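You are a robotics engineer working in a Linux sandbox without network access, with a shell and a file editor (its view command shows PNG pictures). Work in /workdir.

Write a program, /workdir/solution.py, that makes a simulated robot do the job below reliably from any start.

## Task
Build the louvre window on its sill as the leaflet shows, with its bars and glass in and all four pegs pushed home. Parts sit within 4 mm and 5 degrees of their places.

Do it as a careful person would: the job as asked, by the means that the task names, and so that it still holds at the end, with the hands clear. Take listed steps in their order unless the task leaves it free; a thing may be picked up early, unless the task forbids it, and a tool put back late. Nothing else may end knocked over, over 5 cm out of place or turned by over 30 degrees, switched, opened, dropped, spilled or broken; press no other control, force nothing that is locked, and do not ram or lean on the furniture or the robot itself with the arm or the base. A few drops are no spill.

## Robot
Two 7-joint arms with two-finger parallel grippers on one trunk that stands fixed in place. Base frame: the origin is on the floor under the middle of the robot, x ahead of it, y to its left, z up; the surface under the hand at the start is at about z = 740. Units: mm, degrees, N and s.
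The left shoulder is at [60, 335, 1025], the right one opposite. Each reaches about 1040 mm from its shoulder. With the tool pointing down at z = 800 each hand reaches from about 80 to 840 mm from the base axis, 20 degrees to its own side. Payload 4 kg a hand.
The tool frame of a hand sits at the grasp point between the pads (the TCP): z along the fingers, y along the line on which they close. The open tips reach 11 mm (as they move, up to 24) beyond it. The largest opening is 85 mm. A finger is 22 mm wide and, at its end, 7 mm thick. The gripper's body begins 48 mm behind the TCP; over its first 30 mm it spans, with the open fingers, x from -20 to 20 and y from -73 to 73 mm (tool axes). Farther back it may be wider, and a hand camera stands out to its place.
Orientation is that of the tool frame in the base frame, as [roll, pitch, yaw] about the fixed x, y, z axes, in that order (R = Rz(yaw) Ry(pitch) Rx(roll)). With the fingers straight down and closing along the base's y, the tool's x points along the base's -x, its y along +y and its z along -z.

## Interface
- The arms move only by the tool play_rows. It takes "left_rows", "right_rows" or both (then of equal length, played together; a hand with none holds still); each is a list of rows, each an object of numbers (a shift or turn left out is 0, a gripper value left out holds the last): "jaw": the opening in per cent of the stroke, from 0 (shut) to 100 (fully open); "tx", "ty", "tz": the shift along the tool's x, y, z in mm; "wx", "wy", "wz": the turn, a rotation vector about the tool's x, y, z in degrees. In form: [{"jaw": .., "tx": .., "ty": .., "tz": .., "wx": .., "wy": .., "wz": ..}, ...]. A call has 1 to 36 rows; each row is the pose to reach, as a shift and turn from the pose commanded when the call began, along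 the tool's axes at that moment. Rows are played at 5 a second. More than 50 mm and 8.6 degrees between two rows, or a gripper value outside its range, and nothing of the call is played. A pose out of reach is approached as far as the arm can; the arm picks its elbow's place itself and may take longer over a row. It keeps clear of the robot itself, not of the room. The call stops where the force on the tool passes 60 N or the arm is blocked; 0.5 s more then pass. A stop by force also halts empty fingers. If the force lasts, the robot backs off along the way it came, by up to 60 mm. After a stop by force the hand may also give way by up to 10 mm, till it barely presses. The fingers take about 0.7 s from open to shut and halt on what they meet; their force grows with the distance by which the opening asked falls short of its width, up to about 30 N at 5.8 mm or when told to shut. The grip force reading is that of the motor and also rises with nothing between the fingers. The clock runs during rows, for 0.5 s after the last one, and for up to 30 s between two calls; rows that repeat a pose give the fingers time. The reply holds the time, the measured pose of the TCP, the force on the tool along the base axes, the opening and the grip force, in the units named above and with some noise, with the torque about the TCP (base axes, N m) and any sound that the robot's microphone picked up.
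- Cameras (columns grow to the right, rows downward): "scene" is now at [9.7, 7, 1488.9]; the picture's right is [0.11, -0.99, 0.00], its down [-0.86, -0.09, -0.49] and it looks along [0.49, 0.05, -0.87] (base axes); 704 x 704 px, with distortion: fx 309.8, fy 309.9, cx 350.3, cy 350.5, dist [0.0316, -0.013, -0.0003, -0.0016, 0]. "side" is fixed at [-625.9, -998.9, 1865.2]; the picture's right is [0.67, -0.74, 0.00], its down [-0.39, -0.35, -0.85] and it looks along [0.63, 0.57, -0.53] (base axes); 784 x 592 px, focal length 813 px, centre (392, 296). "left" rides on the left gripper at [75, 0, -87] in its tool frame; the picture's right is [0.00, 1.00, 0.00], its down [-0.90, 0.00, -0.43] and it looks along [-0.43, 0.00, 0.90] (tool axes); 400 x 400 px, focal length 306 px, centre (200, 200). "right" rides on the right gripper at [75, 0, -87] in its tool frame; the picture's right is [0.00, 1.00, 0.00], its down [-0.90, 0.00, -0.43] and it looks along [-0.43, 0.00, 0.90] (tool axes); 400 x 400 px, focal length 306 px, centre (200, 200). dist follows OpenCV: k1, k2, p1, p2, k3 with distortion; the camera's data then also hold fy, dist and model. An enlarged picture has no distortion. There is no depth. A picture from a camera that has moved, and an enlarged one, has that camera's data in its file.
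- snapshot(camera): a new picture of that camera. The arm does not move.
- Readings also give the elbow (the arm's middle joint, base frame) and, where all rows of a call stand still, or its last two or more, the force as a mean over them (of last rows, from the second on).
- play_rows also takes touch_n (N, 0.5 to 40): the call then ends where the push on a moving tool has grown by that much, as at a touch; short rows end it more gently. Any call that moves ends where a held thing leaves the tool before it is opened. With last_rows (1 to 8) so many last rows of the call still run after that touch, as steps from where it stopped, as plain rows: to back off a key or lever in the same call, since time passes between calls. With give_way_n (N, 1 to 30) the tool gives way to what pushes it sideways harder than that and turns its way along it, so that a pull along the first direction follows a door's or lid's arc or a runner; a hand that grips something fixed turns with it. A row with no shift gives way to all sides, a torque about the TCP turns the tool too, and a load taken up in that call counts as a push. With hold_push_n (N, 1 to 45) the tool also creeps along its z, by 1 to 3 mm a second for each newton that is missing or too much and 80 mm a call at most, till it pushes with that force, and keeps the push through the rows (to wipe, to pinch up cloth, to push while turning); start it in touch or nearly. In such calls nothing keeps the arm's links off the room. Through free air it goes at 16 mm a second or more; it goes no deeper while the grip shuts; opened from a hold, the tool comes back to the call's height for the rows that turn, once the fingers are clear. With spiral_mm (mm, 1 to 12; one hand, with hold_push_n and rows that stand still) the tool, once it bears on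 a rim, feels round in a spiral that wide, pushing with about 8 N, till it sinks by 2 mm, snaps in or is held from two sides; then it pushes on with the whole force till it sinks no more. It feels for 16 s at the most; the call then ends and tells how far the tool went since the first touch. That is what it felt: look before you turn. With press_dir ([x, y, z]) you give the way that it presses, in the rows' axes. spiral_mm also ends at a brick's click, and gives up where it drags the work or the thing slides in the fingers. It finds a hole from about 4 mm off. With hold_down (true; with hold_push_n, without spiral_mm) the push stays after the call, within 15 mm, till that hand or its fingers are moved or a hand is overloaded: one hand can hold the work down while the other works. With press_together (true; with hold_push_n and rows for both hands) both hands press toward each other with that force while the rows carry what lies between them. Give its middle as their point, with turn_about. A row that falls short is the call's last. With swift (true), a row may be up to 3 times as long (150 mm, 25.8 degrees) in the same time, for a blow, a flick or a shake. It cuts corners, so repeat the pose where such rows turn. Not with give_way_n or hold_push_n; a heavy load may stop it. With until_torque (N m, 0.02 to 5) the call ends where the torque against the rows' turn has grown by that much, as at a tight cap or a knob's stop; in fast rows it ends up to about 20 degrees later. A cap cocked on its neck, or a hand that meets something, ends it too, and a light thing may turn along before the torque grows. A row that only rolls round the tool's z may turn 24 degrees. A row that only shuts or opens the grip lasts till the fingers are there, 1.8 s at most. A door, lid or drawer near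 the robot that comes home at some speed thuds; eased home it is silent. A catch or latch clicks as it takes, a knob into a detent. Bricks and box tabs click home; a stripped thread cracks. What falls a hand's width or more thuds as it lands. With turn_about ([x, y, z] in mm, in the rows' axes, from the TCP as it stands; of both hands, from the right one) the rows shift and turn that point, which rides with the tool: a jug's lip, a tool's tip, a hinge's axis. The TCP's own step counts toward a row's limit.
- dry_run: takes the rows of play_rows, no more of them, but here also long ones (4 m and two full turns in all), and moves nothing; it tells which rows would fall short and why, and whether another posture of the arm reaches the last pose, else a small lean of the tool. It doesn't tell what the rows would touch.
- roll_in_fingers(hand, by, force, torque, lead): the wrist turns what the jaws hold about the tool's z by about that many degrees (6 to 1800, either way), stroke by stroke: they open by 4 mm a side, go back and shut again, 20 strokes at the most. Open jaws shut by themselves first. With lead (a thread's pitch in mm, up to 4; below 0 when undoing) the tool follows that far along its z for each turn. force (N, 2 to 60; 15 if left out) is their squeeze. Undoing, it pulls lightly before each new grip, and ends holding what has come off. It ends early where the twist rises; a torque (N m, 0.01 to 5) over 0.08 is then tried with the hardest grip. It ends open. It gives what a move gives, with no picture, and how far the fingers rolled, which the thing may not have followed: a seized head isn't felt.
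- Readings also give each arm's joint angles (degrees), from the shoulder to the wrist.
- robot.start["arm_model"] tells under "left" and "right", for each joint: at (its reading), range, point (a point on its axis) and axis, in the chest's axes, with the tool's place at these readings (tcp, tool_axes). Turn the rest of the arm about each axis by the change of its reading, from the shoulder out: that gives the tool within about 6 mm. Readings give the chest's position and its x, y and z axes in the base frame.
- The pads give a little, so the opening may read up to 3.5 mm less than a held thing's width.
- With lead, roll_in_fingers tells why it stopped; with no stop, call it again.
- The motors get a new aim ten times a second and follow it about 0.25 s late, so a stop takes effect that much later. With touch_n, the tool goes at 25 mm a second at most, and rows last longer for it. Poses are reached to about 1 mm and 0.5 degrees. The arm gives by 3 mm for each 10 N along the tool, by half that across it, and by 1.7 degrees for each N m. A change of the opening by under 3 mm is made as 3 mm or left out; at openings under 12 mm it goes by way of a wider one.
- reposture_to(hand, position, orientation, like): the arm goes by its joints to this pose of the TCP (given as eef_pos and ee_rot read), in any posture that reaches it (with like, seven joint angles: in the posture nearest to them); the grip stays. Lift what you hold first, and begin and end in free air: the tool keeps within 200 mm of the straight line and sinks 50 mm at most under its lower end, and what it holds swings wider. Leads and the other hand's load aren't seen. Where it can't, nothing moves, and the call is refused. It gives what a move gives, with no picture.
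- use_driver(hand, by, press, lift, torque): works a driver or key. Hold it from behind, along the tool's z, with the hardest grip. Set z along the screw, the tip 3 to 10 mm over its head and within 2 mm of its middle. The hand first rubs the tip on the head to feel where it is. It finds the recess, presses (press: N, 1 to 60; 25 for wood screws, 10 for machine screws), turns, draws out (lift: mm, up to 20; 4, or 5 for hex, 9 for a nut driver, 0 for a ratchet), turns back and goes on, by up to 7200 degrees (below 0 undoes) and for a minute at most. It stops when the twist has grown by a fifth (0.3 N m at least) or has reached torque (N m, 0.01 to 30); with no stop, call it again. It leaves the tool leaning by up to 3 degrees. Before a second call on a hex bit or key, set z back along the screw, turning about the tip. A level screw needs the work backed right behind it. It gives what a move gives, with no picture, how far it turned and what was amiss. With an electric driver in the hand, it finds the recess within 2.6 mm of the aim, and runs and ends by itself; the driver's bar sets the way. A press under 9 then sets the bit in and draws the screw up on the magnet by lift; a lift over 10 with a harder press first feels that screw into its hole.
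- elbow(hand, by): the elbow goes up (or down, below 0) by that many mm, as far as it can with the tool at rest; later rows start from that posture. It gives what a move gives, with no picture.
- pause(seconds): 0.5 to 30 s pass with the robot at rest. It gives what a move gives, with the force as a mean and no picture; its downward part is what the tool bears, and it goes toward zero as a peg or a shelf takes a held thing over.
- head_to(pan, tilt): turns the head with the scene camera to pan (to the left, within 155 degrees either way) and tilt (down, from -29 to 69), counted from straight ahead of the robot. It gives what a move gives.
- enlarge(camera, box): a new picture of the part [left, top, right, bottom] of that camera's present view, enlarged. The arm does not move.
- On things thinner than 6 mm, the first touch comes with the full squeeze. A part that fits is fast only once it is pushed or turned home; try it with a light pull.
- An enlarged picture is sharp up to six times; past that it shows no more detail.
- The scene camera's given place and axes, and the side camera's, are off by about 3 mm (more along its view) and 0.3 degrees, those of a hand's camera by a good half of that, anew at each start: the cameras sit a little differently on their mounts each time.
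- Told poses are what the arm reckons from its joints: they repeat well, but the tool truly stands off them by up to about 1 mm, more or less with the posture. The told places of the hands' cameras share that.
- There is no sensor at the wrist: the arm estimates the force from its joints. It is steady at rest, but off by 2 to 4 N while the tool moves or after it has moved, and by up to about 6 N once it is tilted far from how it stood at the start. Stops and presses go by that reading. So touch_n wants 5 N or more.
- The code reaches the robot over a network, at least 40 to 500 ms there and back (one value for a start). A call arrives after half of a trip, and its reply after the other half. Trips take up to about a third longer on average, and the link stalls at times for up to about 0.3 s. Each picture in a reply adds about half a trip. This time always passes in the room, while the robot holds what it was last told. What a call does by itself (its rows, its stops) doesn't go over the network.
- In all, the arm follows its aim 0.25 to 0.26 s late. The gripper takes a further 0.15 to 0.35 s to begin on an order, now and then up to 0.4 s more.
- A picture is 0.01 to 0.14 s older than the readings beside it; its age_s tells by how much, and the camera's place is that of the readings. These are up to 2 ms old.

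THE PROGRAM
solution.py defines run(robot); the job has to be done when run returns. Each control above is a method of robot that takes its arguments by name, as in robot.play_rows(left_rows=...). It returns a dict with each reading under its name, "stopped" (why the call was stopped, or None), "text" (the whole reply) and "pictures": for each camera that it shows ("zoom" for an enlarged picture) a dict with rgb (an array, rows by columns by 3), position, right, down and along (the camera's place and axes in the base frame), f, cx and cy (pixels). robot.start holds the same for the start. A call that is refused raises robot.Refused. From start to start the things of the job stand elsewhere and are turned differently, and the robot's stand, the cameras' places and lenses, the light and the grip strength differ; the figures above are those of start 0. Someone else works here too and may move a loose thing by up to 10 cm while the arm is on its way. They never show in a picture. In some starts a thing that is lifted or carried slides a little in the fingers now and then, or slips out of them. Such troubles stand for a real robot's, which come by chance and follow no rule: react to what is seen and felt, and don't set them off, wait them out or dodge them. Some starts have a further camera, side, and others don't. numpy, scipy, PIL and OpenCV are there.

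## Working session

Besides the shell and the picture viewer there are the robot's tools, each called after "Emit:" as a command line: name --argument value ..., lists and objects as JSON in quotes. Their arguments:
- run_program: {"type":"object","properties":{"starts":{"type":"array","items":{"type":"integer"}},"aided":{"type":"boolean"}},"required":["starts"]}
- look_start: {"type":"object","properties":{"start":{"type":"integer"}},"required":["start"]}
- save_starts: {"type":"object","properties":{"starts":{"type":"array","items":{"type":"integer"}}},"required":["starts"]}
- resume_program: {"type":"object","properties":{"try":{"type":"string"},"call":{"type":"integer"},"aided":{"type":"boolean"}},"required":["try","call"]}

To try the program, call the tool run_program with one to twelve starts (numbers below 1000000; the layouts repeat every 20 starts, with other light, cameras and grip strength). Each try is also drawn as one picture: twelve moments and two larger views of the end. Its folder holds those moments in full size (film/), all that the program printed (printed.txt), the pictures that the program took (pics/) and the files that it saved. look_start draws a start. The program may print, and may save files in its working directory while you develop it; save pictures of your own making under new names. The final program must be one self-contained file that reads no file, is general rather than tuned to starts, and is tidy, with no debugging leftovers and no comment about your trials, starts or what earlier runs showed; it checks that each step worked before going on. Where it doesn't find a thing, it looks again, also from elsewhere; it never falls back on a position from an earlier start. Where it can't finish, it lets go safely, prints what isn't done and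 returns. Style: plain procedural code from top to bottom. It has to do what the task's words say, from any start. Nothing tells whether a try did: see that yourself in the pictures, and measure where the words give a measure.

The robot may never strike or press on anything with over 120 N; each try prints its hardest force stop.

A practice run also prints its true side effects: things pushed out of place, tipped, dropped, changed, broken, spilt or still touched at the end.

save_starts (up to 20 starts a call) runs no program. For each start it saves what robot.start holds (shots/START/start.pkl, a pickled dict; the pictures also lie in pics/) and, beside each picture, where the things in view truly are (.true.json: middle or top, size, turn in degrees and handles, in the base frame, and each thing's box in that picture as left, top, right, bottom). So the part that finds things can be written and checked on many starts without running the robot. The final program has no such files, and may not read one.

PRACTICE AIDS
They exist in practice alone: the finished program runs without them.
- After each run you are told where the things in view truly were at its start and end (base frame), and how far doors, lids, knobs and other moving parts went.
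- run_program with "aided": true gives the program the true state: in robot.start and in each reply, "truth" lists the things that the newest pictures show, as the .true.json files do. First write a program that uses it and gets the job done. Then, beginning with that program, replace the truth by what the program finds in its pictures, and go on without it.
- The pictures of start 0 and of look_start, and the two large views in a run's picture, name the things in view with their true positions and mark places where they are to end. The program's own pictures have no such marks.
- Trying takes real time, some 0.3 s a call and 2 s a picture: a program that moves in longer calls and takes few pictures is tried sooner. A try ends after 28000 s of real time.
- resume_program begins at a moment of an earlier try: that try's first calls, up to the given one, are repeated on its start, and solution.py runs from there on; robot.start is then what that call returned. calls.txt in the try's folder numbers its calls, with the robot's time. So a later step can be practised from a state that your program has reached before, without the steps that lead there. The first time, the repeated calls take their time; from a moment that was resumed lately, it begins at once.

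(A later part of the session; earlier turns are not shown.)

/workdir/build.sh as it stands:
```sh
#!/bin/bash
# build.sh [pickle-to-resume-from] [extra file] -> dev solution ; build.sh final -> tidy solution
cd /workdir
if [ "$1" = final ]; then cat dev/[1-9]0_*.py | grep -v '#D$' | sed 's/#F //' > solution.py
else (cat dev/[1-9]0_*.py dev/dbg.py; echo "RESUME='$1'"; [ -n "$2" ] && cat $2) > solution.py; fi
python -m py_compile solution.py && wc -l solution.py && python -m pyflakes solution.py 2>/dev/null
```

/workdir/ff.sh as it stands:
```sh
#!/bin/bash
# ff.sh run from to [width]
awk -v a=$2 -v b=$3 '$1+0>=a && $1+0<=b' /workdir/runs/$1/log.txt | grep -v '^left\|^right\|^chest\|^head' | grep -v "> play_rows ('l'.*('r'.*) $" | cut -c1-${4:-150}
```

```bash
cd /workdir; ./ff.sh 077_start100 0 2000 170 | grep -v " spot \| press \| in \| lined"; ./build.sh /workdir/runs/071_start101/job_peg4_0.pkl
```

```text
0 ==== SAVE peg3_0 call 0
4 grip peg [0.3 -0.5 1.8] [-19.7, 47.8, -34.7, 104.0, 61.2, 36.3, 100.2]
5 aside [0.0 0.0 0.0] roll 0
8 check 8 0.78 302 0.88
11 check 11 0.82 302 0.91
14 backed [12.2 -1.5 -3.1] [2.9 -1.6 -0.5] [-13.5, 29.8, -26.7, 77.1, -6.2, 73.5, 84.7] [260.1, 383.8, 1390.9]
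18 sight [17, 18] [-3.0 -0.2 -0.7 0.1 1.5 0.2] held [0.96] [0.96 0.00] anchors [1.00 1.00] ['[0.3 0.3 0.5]', '[-0.0 -0.1 -0.0]']
24 eased 10.6 of -0.0 lag -0.0 push -1.7 [0.0 0.0 0.0 10.5 -0.9 -0.5] [-0.1 0.1 0.2 1.8 -0.4 -1.2] [46.4, 51.4, -46.8, 45.1, 50.4, 90.5, 99.6]
28 grip peg [0.8 -1.7 0.7] [21.6, 40.3, -57.6, 81.6, 49.0, 48.6, 85.8]
33 sight [32, 33] [1.5 0.5 1.7 -0.0 -3.3 0.0] held [0.98] [0.98 0.00] anchors [0.94 0.00] ['[0.2 0.3 0.6]', '[0.0 0.0 0.0]']
41 eased 10.8 of 0.0 lag -0.2 push 0.0 [0.0 0.0 0.0 10.7 -0.5 -0.2] [-0.1 0.0 -0.1 0.5 0.1 -0.8] [19.3, 42.2, -60.5, 78.7, 45.1, 51.0, 91.2]
45 sight [44, 45] [-0.8 -0.4 0.6 0.0 -0.4 0.1] held [0.99] [0.99 0.00] anchors [1.00 1.00] ['[0.3 -0.2 0.4]', '[0.2 -0.6 -0.1]']
58 eased 5.3 of 0.0 lag 13.7 push 16.6 [0.7 0.2 0.6 5.7 0.5 -0.1] [1.1 1.3 0.1 -1.3 1.3 0.3] [34.9, 43.9, -48.7, 61.7, 39.4, 71.4, 98.2]
64 inspect peg 64 [-38.9 0.2 0.4 -0.0 0.0 0.5] [0.57 1.00] 1.00
65 inspect peg 65 [-38.9 0.2 0.4 -0.0 0.0 0.5] [0.45 1.00] 1.00
65 ==== SAVE peg3_1 call 65
67 check 67 0.00 0 0.00
70 check 70 0.00 0 0.00
73 backed [12.4 -0.9 -2.6] [1.3 -1.2 -1.0] [-13.5, 30.0, -26.7, 76.6, -6.0, 73.8, 84.9] [261.0, 384.0, 1391.0]
100 eased 46.2 of 44.9 lag 27.0 push 33.1 [0.6 0.7 2.4 45.3 -0.7 0.8] [0.8 0.8 0.9 -2.4 -0.9 1.6] [58.6, 40.0, -28.2, 88.2, 85.3, 67.2, 41.5]
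104 reposture right [-12.8, 12.0, -1.6, 67.9, 0.5, 100.0, 161.4] [144.1, -355.0, 1436.0]
105     -> [-49.1, 20.4, -59.4, 66.5, 17.8, 102.5, 145.1] [146.0, -442.0, 1421.0] [449.9 -410.3 1180.1][-179.90 -0.30 149.90]
106 inspect peg 106 [-0.8 0.3 -0.0 -0.0 0.0 -0.2] [1.00] 1.00
110 ==== SAVE peg4_0 call 110
114 grip peg [0.4 0.5 1.6] [-15.8, 49.5, -35.2, 100.4, 60.0, 39.1, 99.1]
115 aside [0.0 0.0 0.0] roll 0
118 check 118 0.81 302 0.89
121 check 121 0.71 247 0.86
124 backed [11.4 -0.5 -3.4] [0.6 -0.4 0.3] [27.7, 43.5, -21.4, 49.1, 7.1, 83.2, 50.0] [316.9, 200.8, 1332.0]
128 sight [127, 128] [-1.5 0.2 -0.3 0.0 0.2 0.1] held [0.99] [0.99 0.00] anchors [0.90 1.00] ['[0.3 0.2 0.5]', '[-0.1 0.0 -0.1]']
139 eased 8.6 of 0.0 lag 5.4 push 11.7 [1.6 0.3 0.1 9.9 -0.5 -0.1] [-0.8 -0.3 -0.5 -0.6 -0.4 -1.4] [-1.1, 23.5, -61.6, 97.9, 35.8, 67.0, 107.0]
145 inspect peg 145 [-35.4 1.1 0.7 -0.0 0.1 -0.9] [0.68 1.00] 1.00
146 inspect peg 146 [-35.4 1.2 0.7 -0.0 0.1 -0.9] [0.65 0.99] 1.00
146 ==== SAVE peg4_1 call 146
148 check 148 0.70 171 0.87
151 check 151 0.68 195 0.86
154 backed [11.8 -0.5 -3.4] [2.4 -1.0 0.1] [27.5, 43.2, -21.3, 49.5, 6.9, 82.8, 49.8] [316.8, 203.0, 1333.1]
174 eased 41.9 of 41.4 lag 15.9 push 37.3 [1.9 2.1 3.0 42.1 -2.8 0.3] [-0.4 -0.9 -0.1 -2.9 -0.4 2.1] [-58.3, -39.0, -93.8, 126.5, 12.5, 11.3, 114.9]
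178 reposture right [-28.7, 13.7, -23.7, 67.4, 5.5, 100.0, 156.4] [141.9, -382.1, 1433.9]
179     -> [-49.0, 20.4, -59.7, 66.5, 18.1, 102.4, 144.8] [145.8, -442.9, 1421.1] [450.5 -409.8 1179.8][-179.80 -0.10 149.90]
180 inspect peg 180 [-0.8 0.6 -0.1 -0.0 -0.0 -0.5] [1.00] 1.00
181 inspect peg 181 [-0.5 0.2 -0.0 -0.0 -0.0 -0.3] [1.00] 1.00
182 inspect peg 182 [0.2 -0.2 0.0 0.0 0.0 0.1] [0.97] 1.00
183 inspect peg 183 [-0.8 0.3 -0.0 -0.0 0.0 -0.1] [1.00] 1.00
184 inspect peg 184 [-0.8 0.7 -0.1 -0.0 -0.0 -0.5] [1.00] 1.00
1960 solution.py
```

```bash
cd /workdir; rm -rf bak8; cp -r dev bak8; ./build.sh ""
```

```text
1960 solution.py
```

Emit:
run_program --starts '[108,109,110,111,114,115,119,121]'

```text
start 108: the program ran to its end; ended at 1161 s after 663 calls; force stops 0; side effects: none; picture: runs/078_start108/film.png
truly, at the start (base frame, mm): window sill middle [574.0, 56.0, 760.0], turned -80.0 degrees; left jamb middle [534.0, 307.0, 885.0], turned -90.0 degrees; right jamb middle [654.0, 320.0, 885.0], turned -90.0 degrees; burglar bar middle [446.0, -201.0, 875.0], turned -96.0 degrees; burglar bar middle [489.0, -201.0, 875.0], turned -96.0 degrees; burglar bar middle [530.0, -210.0, 875.0], turned -96.0 degrees; burglar bar middle [573.0, -210.0, 875.0], turned -96.0 degrees; burglar bar middle [613.0, -220.0, 875.0], turned -96.0 degrees; glass blade middle [530.0, 483.0, 788.0], turned 8.0 degrees; glass blade middle [535.0, 447.0, 788.0], turned 8.0 degrees; glass blade middle [540.0, 412.0, 788.0], turned 8.0 degrees; head rail middle [388.0, 100.0, 756.0], turned -97.0 degrees; frame peg middle [628.0, -304.0, 763.0], turned -110.0 degrees; frame peg middle [617.0, -334.0, 763.0], turned -110.0 degrees; frame peg middle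 [606.0, -364.0, 763.0], turned -110.0 degrees; frame peg middle [595.0, -394.0, 763.0], turned -110.0 degrees
truly, at the end (base frame, mm): window sill middle [577.0, 57.0, 760.0], turned -80.0 degrees; left jamb middle [520.0, 181.0, 885.0], turned -79.0 degrees; right jamb middle [569.0, -80.0, 885.0], turned -79.0 degrees; burglar bar middle [548.0, 141.0, 877.0], turned -80.0 degrees; burglar bar middle [556.0, 98.0, 877.0], turned -80.0 degrees; burglar bar middle [564.0, 54.0, 877.0], turned -80.0 degrees; burglar bar middle [573.0, 11.0, 877.0], turned -81.0 degrees; burglar bar middle [581.0, -32.0, 877.0], turned -78.0 degrees; glass blade middle [533.0, 48.0, 951.0], turned -79.0 degrees; glass blade middle [533.0, 47.0, 885.0], turned -79.0 degrees; glass blade middle [533.0, 49.0, 819.0], turned -79.0 degrees; head rail middle [545.0, 52.0, 1006.0], turned -79.0 degrees; frame peg middle [559.0, -87.0, 1004.0], turned -79.0 degrees; frame peg middle [507.0, 186.0, 1005.0], turned -81.0 degrees; frame peg middle [558.0, -88.0, 765.0], turned -80.0 degrees; frame peg middle [508.0, 185.0, 765.0], turned -80.0 degrees
The window is built.

start 109: the program ran to its end; ended at 1304 s after 650 calls; force stops 0; side effects: none; picture: runs/078_start109/film.png
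truly, at the start (base frame, mm): window sill middle [564.0, 63.0, 760.0], turned -89.0 degrees; left jamb middle [393.0, 304.0, 885.0], turned -87.0 degrees; right jamb middle [513.0, 324.0, 885.0], turned -87.0 degrees; burglar bar middle [413.0, -215.0, 875.0], turned -87.0 degrees; burglar bar middle [455.0, -207.0, 875.0], turned -87.0 degrees; burglar bar middle [497.0, -210.0, 875.0], turned -87.0 degrees; burglar bar middle [539.0, -202.0, 875.0], turned -87.0 degrees; burglar bar middle [580.0, -205.0, 875.0], turned -87.0 degrees; glass blade middle [518.0, 472.0, 788.0], turned 4.0 degrees; glass blade middle [521.0, 436.0, 788.0], turned 4.0 degrees; glass blade middle [524.0, 401.0, 788.0], turned 4.0 degrees; head rail middle [409.0, 57.0, 756.0], turned -102.0 degrees; frame peg middle [614.0, -327.0, 763.0], turned -68.0 degrees; frame peg middle [626.0, -357.0, 763.0], turned -68.0 degrees; frame peg middle [638.0, -386.0, 763.0], turned -68.0 degrees; frame peg middle [650.0, -416.0, 763.0], turned -68.0 degrees
truly, at the end (base frame, mm): window sill middle [567.0, 64.0, 760.0], turned -88.0 degrees; left jamb middle [529.0, 195.0, 885.0], turned -88.0 degrees; right jamb middle [539.0, -69.0, 885.0], turned -88.0 degrees; burglar bar middle [551.0, 151.0, 877.0], turned -88.0 degrees; burglar bar middle [553.0, 107.0, 877.0], turned -87.0 degrees; burglar bar middle [554.0, 64.0, 877.0], turned -89.0 degrees; burglar bar middle [556.0, 20.0, 877.0], turned -88.0 degrees; burglar bar middle [557.0, -24.0, 877.0], turned -88.0 degrees; glass blade middle [522.0, 62.0, 951.0], turned -88.0 degrees; glass blade middle [522.0, 63.0, 885.0], turned -88.0 degrees; glass blade middle [522.0, 62.0, 819.0], turned -88.0 degrees; head rail middle [535.0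, 64.0, 1006.0], turned -88.0 degrees; frame peg middle [528.0, -75.0, 1004.0], turned -88.0 degrees; frame peg middle [517.0, 202.0, 1005.0], turned -88.0 degrees; frame peg middle [527.0, -76.0, 765.0], turned -88.0 degrees; frame peg middle [517.0, 201.0, 765.0], turned -88.0 degrees
The window is built.

start 110: the program ran to its end; ended at 1985 s after 1021 calls; force stops 0; side effects: none; picture: runs/078_start110/film.png
truly, at the start (base frame, mm): window sill middle [595.0, 43.0, 760.0], turned -108.0 degrees; left jamb middle [401.0, 302.0, 885.0], turned -92.0 degrees; right jamb middle [522.0, 311.0, 885.0], turned -92.0 degrees; burglar bar middle [443.0, -225.0, 875.0], turned -90.0 degrees; burglar bar middle [486.0, -220.0, 875.0], turned -90.0 degrees; burglar bar middle [527.0, -225.0, 875.0], turned -90.0 degrees; burglar bar middle [570.0, -220.0, 875.0], turned -90.0 degrees; burglar bar middle [611.0, -225.0, 875.0], turned -90.0 degrees; glass blade middle [569.0, 458.0, 788.0], turned 1.0 degrees; glass blade middle [570.0, 422.0, 788.0], turned 1.0 degrees; glass blade middle [570.0, 386.0, 788.0], turned 1.0 degrees; head rail middle [403.0, 60.0, 756.0], turned -84.0 degrees; frame peg middle [453.0, -308.0, 763.0], turned -118.0 degrees; frame peg middle [438.0, -336.0, 763.0], turned -118.0 degrees; frame peg middle [423.0, -365.0, 763.0], turned -118.0 degrees; frame peg middle [408.0, -393.0, 763.0], turned -118.0 degrees
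truly, at the end (base frame, mm): window sill middle [595.0, 43.0, 760.0], turned -108.0 degrees; left jamb middle [602.0, 179.0, 885.0], turned -107.0 degrees; right jamb middle [522.0, -74.0, 885.0], turned -108.0 degrees; burglar bar middle [611.0, 130.0, 877.0], turned -107.0 degrees; burglar bar middle [599.0, 90.0, 877.0], turned -107.0 degrees; burglar bar middle [585.0, 46.0, 877.0], turned -108.0 degrees; burglar bar middle [569.0, 5.0, 877.0], turned -101.0 degrees; burglar bar middle [556.0, -37.0, 877.0], turned -109.0 degrees; glass blade middle [569.0, 458.0, 788.0], turned 1.0 degrees; glass blade middle [570.0, 422.0, 788.0], turned 1.0 degrees; glass blade middle [570.0, 386.0, 788.0], turned 1.0 degrees; head rail middle [462.0, 293.0, 796.0], turned 180.0 degrees; frame peg middle [453.0, -308.0, 763.0], turned -118.0 degrees; frame peg middle [438.0, -336.0, 763.0], turned -118.0 degrees; frame peg middle [423.0, -365.0, 763.0], turned -118.0 degrees; frame peg middle [408.0, -393.0, 763.0], turned -118.0 degrees
Trouble: the bar slipped out of the fingers.
Trouble: the head rail lies in the way of the pegs.
Trouble: the head rail lies in the way of the pegs.
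Trouble: the head rail lies in the way of the pegs.
Trouble: the head rail lies in the way of the pegs.
Trouble: the head rail slipped out of the fingers.
Trouble: the head rail lies in the way of the pegs.
Trouble: the head rail lies in the way of the pegs.
Trouble: the head rail lies in the way of the pegs.
Trouble: the head rail lies in the way of the pegs.
Trouble: the head rail lies in the way of the pegs.
Trouble: the head rail lies in the way of the pegs.
Trouble: the head rail lies in the way of the pegs.
Trouble: the head rail lies in the way of the pegs.
Stopping, as the peg does not go home.
Not in place: head rail, glass blade, glass blade, glass blade, peg, peg, peg, peg.

start 111: the program ran to its end; ended at 1771 s after 831 calls; force stops 0; side effects: none; picture: runs/078_start111/film.png
truly, at the start (base frame, mm): window sill middle [598.0, 45.0, 760.0], turned -95.0 degrees; left jamb middle [476.0, 288.0, 885.0], turned -86.0 degrees; right jamb middle [595.0, 309.0, 885.0], turned -86.0 degrees; burglar bar middle [415.0, -208.0, 875.0], turned -94.0 degrees; burglar bar middle [458.0, -206.0, 875.0], turned -94.0 degrees; burglar bar middle [499.0, -214.0, 875.0], turned -94.0 degrees; burglar bar middle [542.0, -212.0, 875.0], turned -94.0 degrees; burglar bar middle [582.0, -220.0, 875.0], turned -94.0 degrees; glass blade middle [554.0, 515.0, 788.0], turned 1.0 degrees; glass blade middle [555.0, 479.0, 788.0], turned 1.0 degrees; glass blade middle [555.0, 443.0, 788.0], turned 1.0 degrees; head rail middle [391.0, 45.0, 756.0], turned -98.0 degrees; frame peg middle [518.0, -297.0, 763.0], turned -112.0 degrees; frame peg middle [506.0, -327.0, 763.0], turned -112.0 degrees; frame peg middle [493.0, -356.0, 763.0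], turned -112.0 degrees; frame peg middle [481.0, -386.0, 763.0], turned -112.0 degrees
truly, at the end (base frame, mm): window sill middle [354.0, -28.0, 760.0], turned 8.0 degrees; left jamb middle [228.0, -81.0, 885.0], turned 8.0 degrees; right jamb middle [490.0, -42.0, 885.0], turned 8.0 degrees; burglar bar middle [269.0, -54.0, 877.0], turned 17.0 degrees; burglar bar middle [312.0, -47.0, 877.0], turned 17.0 degrees; burglar bar middle [356.0, -41.0, 877.0], turned 17.0 degrees; burglar bar middle [399.0, -34.0, 877.0], turned 17.0 degrees; burglar bar middle [443.0, -28.0, 877.0], turned 17.0 degrees; glass blade middle [359.0, -74.0, 951.0], turned 9.0 degrees; glass blade middle [359.0, -74.0, 885.0], turned 9.0 degrees; glass blade middle [359.0, -74.0, 819.0], turned 9.0 degrees; head rail middle [359.0, -60.0, 1006.0], turned 9.0 degrees; frame peg middle [517.0, -307.0, 763.0], turned -114.0 degrees; frame peg middle [225.0, -116.0, 1006.0], turned 31.0 degrees; frame peg middle [498.0, -52.0, 765.0], turned 8.0 degrees; frame peg middle [223.0, -93.0, 766.0], turned 8.0 degrees
Trouble: the peg or its place is not to be seen where it should be.
Trouble: the peg slipped out of the fingers.
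Trouble: the peg slipped out of the fingers.
Trouble: the peg slipped out of the fingers.
Trouble: the peg slipped out of the fingers.
Trouble: the peg slipped out of the fingers.
Trouble: the peg slipped out of the fingers.
Trouble: the peg slipped out of the fingers.
Trouble: the peg slipped out of the fingers.
Trouble: the peg slipped out of the fingers.
Stopping, as cannot find the peg.
Not in place: peg, peg.

start 114: the program ran to its end; ended at 1457 s after 773 calls; force stops 0; side effects: none; picture: runs/078_start114/film.png
truly, at the start (base frame, mm): window sill middle [549.0, 54.0, 760.0], turned -90.0 degrees; left jamb middle [462.0, 301.0, 885.0], turned -89.0 degrees; right jamb middle [582.0, 315.0, 885.0], turned -89.0 degrees; burglar bar middle [430.0, -205.0, 875.0], turned -94.0 degrees; burglar bar middle [473.0, -203.0, 875.0], turned -94.0 degrees; burglar bar middle [513.0, -211.0, 875.0], turned -94.0 degrees; burglar bar middle [556.0, -209.0, 875.0], turned -94.0 degrees; burglar bar middle [597.0, -218.0, 875.0], turned -94.0 degrees; glass blade middle [571.0, 490.0, 788.0], turned 7.0 degrees; glass blade middle [575.0, 454.0, 788.0], turned 7.0 degrees; glass blade middle [579.0, 418.0, 788.0], turned 7.0 degrees; head rail middle [389.0, 41.0, 756.0], turned -94.0 degrees; frame peg middle [448.0, -302.0, 763.0], turned -110.0 degrees; frame peg middle [437.0, -332.0, 763.0], turned -110.0 degrees; frame peg middle [426.0, -362.0, 763.0], turned -110.0 degrees; frame peg middle [415.0, -392.0, 763.0], turned -110.0 degrees
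truly, at the end (base frame, mm): window sill middle [550.0, 58.0, 760.0], turned -89.0 degrees; left jamb middle [514.0, 190.0, 885.0], turned -89.0 degrees; right jamb middle [520.0, -75.0, 885.0], turned -89.0 degrees; burglar bar middle [535.0, 145.0, 877.0], turned -87.0 degrees; burglar bar middle [536.0, 101.0, 877.0], turned -86.0 degrees; burglar bar middle [537.0, 57.0, 877.0], turned -88.0 degrees; burglar bar middle [538.0, 13.0, 877.0], turned -89.0 degrees; burglar bar middle [539.0, -30.0, 877.0], turned -101.0 degrees; glass blade middle [505.0, 56.0, 951.0], turned -89.0 degrees; glass blade middle [505.0, 57.0, 885.0], turned -89.0 degrees; glass blade middle [505.0, 58.0, 819.0], turned -89.0 degrees; head rail middle [518.0, 58.0, 1006.0], turned -89.0 degrees; frame peg middle [502.0, 195.0, 765.0], turned -89.0 degrees; frame peg middle [508.0, -82.0, 765.0], turned -90.0 degrees; frame peg middle [502.0, 197.0, 1004.0], turned -90.0 degrees; frame peg middle [509.0, -81.0, 1004.0], turned -90.0 degrees
Trouble: the bar slipped out of the fingers.
The window is built.

start 115: the program ran to its end; ended at 767 s after 277 calls; force stops 0; side effects: vent jamb right on the floor; picture: runs/078_start115/film.png
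truly, at the start (base frame, mm): window sill middle [559.0, 60.0, 760.0], turned -98.0 degrees; left jamb middle [445.0, 321.0, 885.0], turned -96.0 degrees; right jamb middle [566.0, 321.0, 885.0], turned -96.0 degrees; burglar bar middle [396.0, -219.0, 875.0], turned -91.0 degrees; burglar bar middle [439.0, -214.0, 875.0], turned -91.0 degrees; burglar bar middle [480.0, -219.0, 875.0], turned -91.0 degrees; burglar bar middle [523.0, -215.0, 875.0], turned -91.0 degrees; burglar bar middle [564.0, -220.0, 875.0], turned -91.0 degrees; glass blade middle [571.0, 499.0, 788.0], turned -3.0 degrees; glass blade middle [569.0, 463.0, 788.0], turned -3.0 degrees; glass blade middle [567.0, 427.0, 788.0], turned -3.0 degrees; head rail middle [396.0, 74.0, 756.0], turned -82.0 degrees; frame peg middle [620.0, -301.0, 763.0], turned -95.0 degrees; frame peg middle [617.0, -333.0, 763.0], turned -95.0 degrees; frame peg middle [614.0, -365.0, 763.0], turned -95.0 degrees; frame peg middle [611.0, -397.0, 763.0], turned -95.0 degrees
truly, at the end (base frame, mm): window sill middle [559.0, 60.0, 760.0], turned -98.0 degrees; left jamb middle [544.0, 195.0, 885.0], turned -98.0 degrees; right jamb middle [-22.0, 351.0, 20.0], turned 53.0 degrees; burglar bar middle [559.0, 149.0, 877.0], turned -96.0 degrees; burglar bar middle [555.0, 105.0, 877.0], turned -95.0 degrees; burglar bar middle [548.0, 59.0, 877.0], turned -98.0 degrees; burglar bar middle [542.0, 18.0, 877.0], turned -97.0 degrees; burglar bar middle [536.0, -26.0, 877.0], turned -98.0 degrees; glass blade middle [571.0, 499.0, 788.0], turned -3.0 degrees; glass blade middle [569.0, 463.0, 788.0], turned -3.0 degrees; glass blade middle [567.0, 427.0, 788.0], turned -3.0 degrees; head rail middle [395.0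, 74.0, 756.0], turned -82.0 degrees; frame peg middle [620.0, -301.0, 763.0], turned -95.0 degrees; frame peg middle [617.0, -333.0, 763.0], turned -95.0 degrees; frame peg middle [614.0, -365.0, 763.0], turned -95.0 degrees; frame peg middle [611.0, -397.0, 763.0], turned -95.0 degrees
Trouble: the jamb slipped out of the fingers.
Stopping, as cannot find the jamb.
Not in place: head rail, jamb, glass blade, glass blade, glass blade, peg, peg, peg, peg.

start 119: the program ran to its end; ended at 1581 s after 804 calls; force stops 0; side effects: none; picture: runs/078_start119/film.png
truly, at the start (base frame, mm): window sill middle [577.0, 61.0, 760.0], turned -97.0 degrees; left jamb middle [440.0, 304.0, 885.0], turned -91.0 degrees; right jamb middle [560.0, 315.0, 885.0], turned -91.0 degrees; burglar bar middle [443.0, -218.0, 875.0], turned -88.0 degrees; burglar bar middle [486.0, -211.0, 875.0], turned -88.0 degrees; burglar bar middle [527.0, -214.0, 875.0], turned -88.0 degrees; burglar bar middle [569.0, -208.0, 875.0], turned -88.0 degrees; burglar bar middle [611.0, -211.0, 875.0], turned -88.0 degrees; glass blade middle [620.0, 473.0, 788.0], turned -5.0 degrees; glass blade middle [617.0, 437.0, 788.0], turned -5.0 degrees; glass blade middle [614.0, 401.0, 788.0], turned -5.0 degrees; head rail middle [380.0, 26.0, 756.0], turned -86.0 degrees; frame peg middle [393.0, -314.0, 763.0], turned -72.0 degrees; frame peg middle [403.0, -345.0, 763.0], turned -72.0 degrees; frame peg middle [413.0, -375.0, 763.0], turned -72.0 degrees; frame peg middle [423.0, -406.0, 763.0], turned -72.0 degrees
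truly, at the end (base frame, mm): window sill middle [579.0, 61.0, 760.0], turned -97.0 degrees; left jamb middle [560.0, 193.0, 885.0], turned -97.0 degrees; right jamb middle [531.0, -67.0, 885.0], turned -96.0 degrees; burglar bar middle [576.0, 150.0, 877.0], turned -96.0 degrees; burglar bar middle [669.0, 208.0, 745.0], turned 0.0 degrees; burglar bar middle [566.0, 63.0, 877.0], turned -96.0 degrees; burglar bar middle [564.0, 21.0, 877.0], turned -96.0 degrees; burglar bar middle [559.0, -27.0, 877.0], turned -97.0 degrees; glass blade middle [533.0, 64.0, 885.0], turned -96.0 degrees; glass blade middle [521.0, 92.0, 854.0], turned -81.0 degrees; glass blade middle [534.0, 64.0, 819.0], turned -97.0 degrees; head rail middle [502.0, 308.0, 796.0], turned 180.0 degrees; frame peg middle [393.0, -315.0, 763.0], turned -72.0 degrees; frame peg middle [403.0, -345.0, 763.0], turned -72.0 degrees; frame peg middle [519.0, -71.0, 765.0], turned -97.0 degrees; frame peg middle [550.0, 205.0, 765.0], turned -98.0 degrees
Trouble: the bar slipped out of the fingers.
Trouble: the glass blade does not go in.
Trouble: cannot find the rack of glass.
Trouble: cannot find the rack of glass.
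Trouble: cannot find the rack of glass.
Trouble: cannot find the rack of glass.
Trouble: cannot find the rack of glass.
Trouble: cannot find the rack of glass.
Trouble: cannot find the rack of glass.
Trouble: cannot find the rack of glass.
Trouble: cannot find the rack of glass.
Trouble: cannot find the rack of glass.
Trouble: cannot find the rack of glass.
Trouble: cannot find the rack of glass.
Trouble: cannot find the rack of glass.
Trouble: cannot find the rack of glass.
Stopping, as the glass blade does not go home.
Not in place: head rail, glass blade, peg, peg.

start 121: the program ran to its end; ended at 1492 s after 550 calls; force stops 1, the hardest at 118 N; side effects: none; picture: runs/078_start121/film.png
truly, at the start (base frame, mm): window sill middle [602.0, 60.0, 760.0], turned -92.0 degrees; left jamb middle [464.0, 299.0, 885.0], turned -87.0 degrees; right jamb middle [583.0, 319.0, 885.0], turned -87.0 degrees; burglar bar middle [371.0, -192.0, 875.0], turned -99.0 degrees; burglar bar middle [415.0, -193.0, 875.0], turned -99.0 degrees; burglar bar middle [455.0, -205.0, 875.0], turned -99.0 degrees; burglar bar middle [498.0, -206.0, 875.0], turned -99.0 degrees; burglar bar middle [537.0, -217.0, 875.0], turned -99.0 degrees; glass blade middle [488.0, 497.0, 788.0], turned -14.0 degrees; glass blade middle [479.0, 462.0, 788.0], turned -14.0 degrees; glass blade middle [470.0, 427.0, 788.0], turned -14.0 degrees; head rail middle [443.0, 62.0, 756.0], turned -79.0 degrees; frame peg middle [421.0, -322.0, 763.0], turned -117.0 degrees; frame peg middle [407.0, -350.0, 763.0], turned -117.0 degrees; frame peg middle [392.0, -379.0, 763.0], turned -117.0 degrees; frame peg middle [378.0, -408.0, 763.0], turned -117.0 degrees
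truly, at the end (base frame, mm): window sill middle [569.0, 62.0, 760.0], turned -96.0 degrees; left jamb middle [550.0, 197.0, 885.0], turned -96.0 degrees; right jamb middle [520.0, -66.0, 885.0], turned -96.0 degrees; burglar bar middle [568.0, 147.0, 877.0], turned -88.0 degrees; burglar bar middle [558.0, 108.0, 877.0], turned -105.0 degrees; burglar bar middle [559.0, 63.0, 877.0], turned -88.0 degrees; burglar bar middle [548.0, 20.0, 877.0], turned -88.0 degrees; burglar bar middle [543.0, -27.0, 877.0], turned -88.0 degrees; glass blade middle [488.0, 497.0, 788.0], turned -14.0 degrees; glass blade middle [479.0, 462.0, 788.0], turned -14.0 degrees; glass blade middle [470.0, 427.0, 788.0], turned -14.0 degrees; head rail middle [525.0, 309.0, 796.0], turned -180.0 degrees; frame peg middle [494.0, 208.0, 756.0], turned -80.0 degrees; frame peg middle [407.0, -350.0, 763.0], turned -116.0 degrees; frame peg middle [393.0, -379.0, 763.0], turned -116.0 degrees; frame peg middle [378.0, -407.0, 763.0], turned -116.0 degrees
Trouble: cannot get hold of the peg again.
Trouble: no hand can get at the peg.
Trouble: cannot get hold of the peg.
Trouble: cannot get hold of the peg.
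Stopping, as cannot find the peg.
Not in place: head rail, glass blade, glass blade, glass blade, peg, peg, peg, peg.
```

```bash
cd /workdir; grep -n "SAVE\|TROUBLE" runs/078_start111/log.txt | sed -n '18,30p' | cut -c1-100; a=$(grep "SAVE peg3_0" runs/078_start111/log.txt | cut -d' ' -f1); ./ff.sh 078_start111 $a $((a+75)) 210 | grep -v " press \| spot [bpjh]"
```

```text
426:558 ==== SAVE trouble558 call 558
428:564 TROUBLE the peg slipped out of the fingers
452:564 ==== SAVE trouble564 call 564
460:573 ==== SAVE peg3_1 call 573
467:581 TROUBLE the peg slipped out of the fingers
491:581 ==== SAVE trouble581 call 581
499:590 ==== SAVE peg3_2 call 590
506:598 TROUBLE the peg slipped out of the fingers
530:598 ==== SAVE trouble598 call 598
538:607 ==== SAVE peg3_3 call 607
545:615 TROUBLE the peg slipped out of the fingers
569:615 ==== SAVE trouble615 call 615
577:624 ==== SAVE peg3_4 call 624
447 ==== SAVE peg3_0 call 447
451 grip peg [0.0 -0.7 0.7] [-14.4, 38.4, -27.5, 124.9, 74.3, 24.1, 81.2]
452 aside [0.0 0.0 0.0] roll 0
455 check 455 0.77 300 0.85
458 check 458 0.79 300 0.86
461 backed [12.1 -1.7 -2.5] [2.6 -1.0 -1.3] [-17.8, 46.9, -53.5, 58.0, 17.8, 83.0, 70.5] [346.9, 430.0, 1316.0]
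465 sight [464, 465] [-4.4 0.2 0.2 -0.0 2.6 -0.0] held [0.97] [0.97 0.00] anchors [0.98 1.00] ['[0.1 0.3 0.1]', '[0.2 -0.2 0.1]']
468 lined [0.93 -0.56 1.04] [0.24 0.33 -0.19] [35.3, 47.4, -51.3, 57.6, 50.0, 76.4, 95.0]
468 in [-16.02 -0.12 1.39 0.24 0.33 -0.19] [0.2 -1.2 -0.9]
469 in [2.78 0.46 0.26 0.24 0.33 -0.19] [0.4 -1.1 -0.1]
473 eased 10.9 of 0.0 lag -0.3 push 0.3 [0.0 0.0 0.1 10.8 -0.9 0.1] [0.0 -0.2 0.2 -0.3 0.2 -0.7] [34.7, 49.5, -50.8, 52.9, 50.1, 77.3, 99.2]
477 grip peg [2.7 -2.0 0.4] [10.6, 43.3, -60.1, 84.9, 51.0, 34.9, 87.6]
482 sight [481, 482] [-0.2 0.2 0.1 0.1 -0.3 0.3] held [1.00] [1.00 0.00] anchors [1.00 0.50] ['[0.0 -0.0 -0.0]', '[-0.0 -0.4 -0.2]']
485 lined [-1.03 1.07 0.35] [-0.05 -0.22 0.25] [12.5, 40.0, -58.4, 89.2, 51.8, 32.7, 83.3]
485 in [-18.11 0.77 -0.52 -0.05 -0.22 0.25] [1.6 -2.4 0.9]
486 in [4.51 0.36 -0.48 -0.05 -0.28 0.18] [1.2 -1.3 -0.1]
490 eased 10.4 of -0.5 lag 0.2 push 1.3 [0.0 0.0 0.1 10.3 -1.1 0.2] [0.3 0.2 -0.1 -0.7 0.2 -0.1] [10.8, 43.3, -59.8, 84.8, 50.8, 35.0, 88.5]
494 sight [493, 494] [-1.0 0.3 0.1 -0.0 0.4 -0.0] held [0.97] [0.97 0.00] anchors [0.95 0.15] ['[0.1 0.0 0.2]', '[-0.3 0.0 -0.3]']
497 lined [0.18 -0.22 -0.36] [0.17 0.10 0.36] [24.3, 40.8, -51.0, 74.4, 43.0, 53.1, 93.8]
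497 in [-16.80 -0.65 -0.16 0.17 0.10 0.36] [2.3 -1.1 0.5]
498 in [4.37 -0.64 -0.29 0.17 0.10 0.36] [1.5 -1.1 0.0]
502 eased 10.1 of -0.4 lag 0.5 push 0.0 [0.0 0.0 0.0 10.1 -0.6 -0.1] [0.0 -0.1 0.1 0.1 0.0 -0.5] [23.2, 43.2, -51.2, 70.0, 42.6, 54.7, 97.9]
506 sight [505, 506] [-0.0 -0.1 0.2 -0.0 0.1 -0.0] held [1.00] [1.00 0.00] anchors [0.98 1.00] ['[0.1 -0.2 0.2]', '[0.2 -0.7 0.0]']
509 lined [-0.23 0.28 -0.60] [0.03 -0.44 -0.32] [39.4, 45.0, -38.5, 55.4, 38.4, 73.9, 101.5]
509 in [-17.25 0.42 -1.03 0.03 -0.44 -0.32] [1.2 0.1 -0.1]
510 in [4.33 0.36 -0.83 0.03 -0.44 -0.32] [0.4 -1.5 0.6]
514 eased 10.8 of -0.3 lag -0.3 push -0.2 [0.0 0.0 0.0 10.5 -1.3 0.1] [0.0 -0.1 0.1 0.1 0.5 -0.6] [38.3, 47.4, -38.2, 50.2, 38.4, 75.5, 105.6]
516 grip peg [1.2 -1.2 0.0] [15.7, 38.3, -48.1, 85.6, 37.5, 29.4, 96.4]
521 sight [520, 521] [3.1 0.3 2.8 -0.0 -3.2 -0.1] held [1.00] [1.00 0.00] anchors [1.00 0.65] ['[0.2 -0.1 0.3]', '[0.2 -0.7 -0.1]']
```

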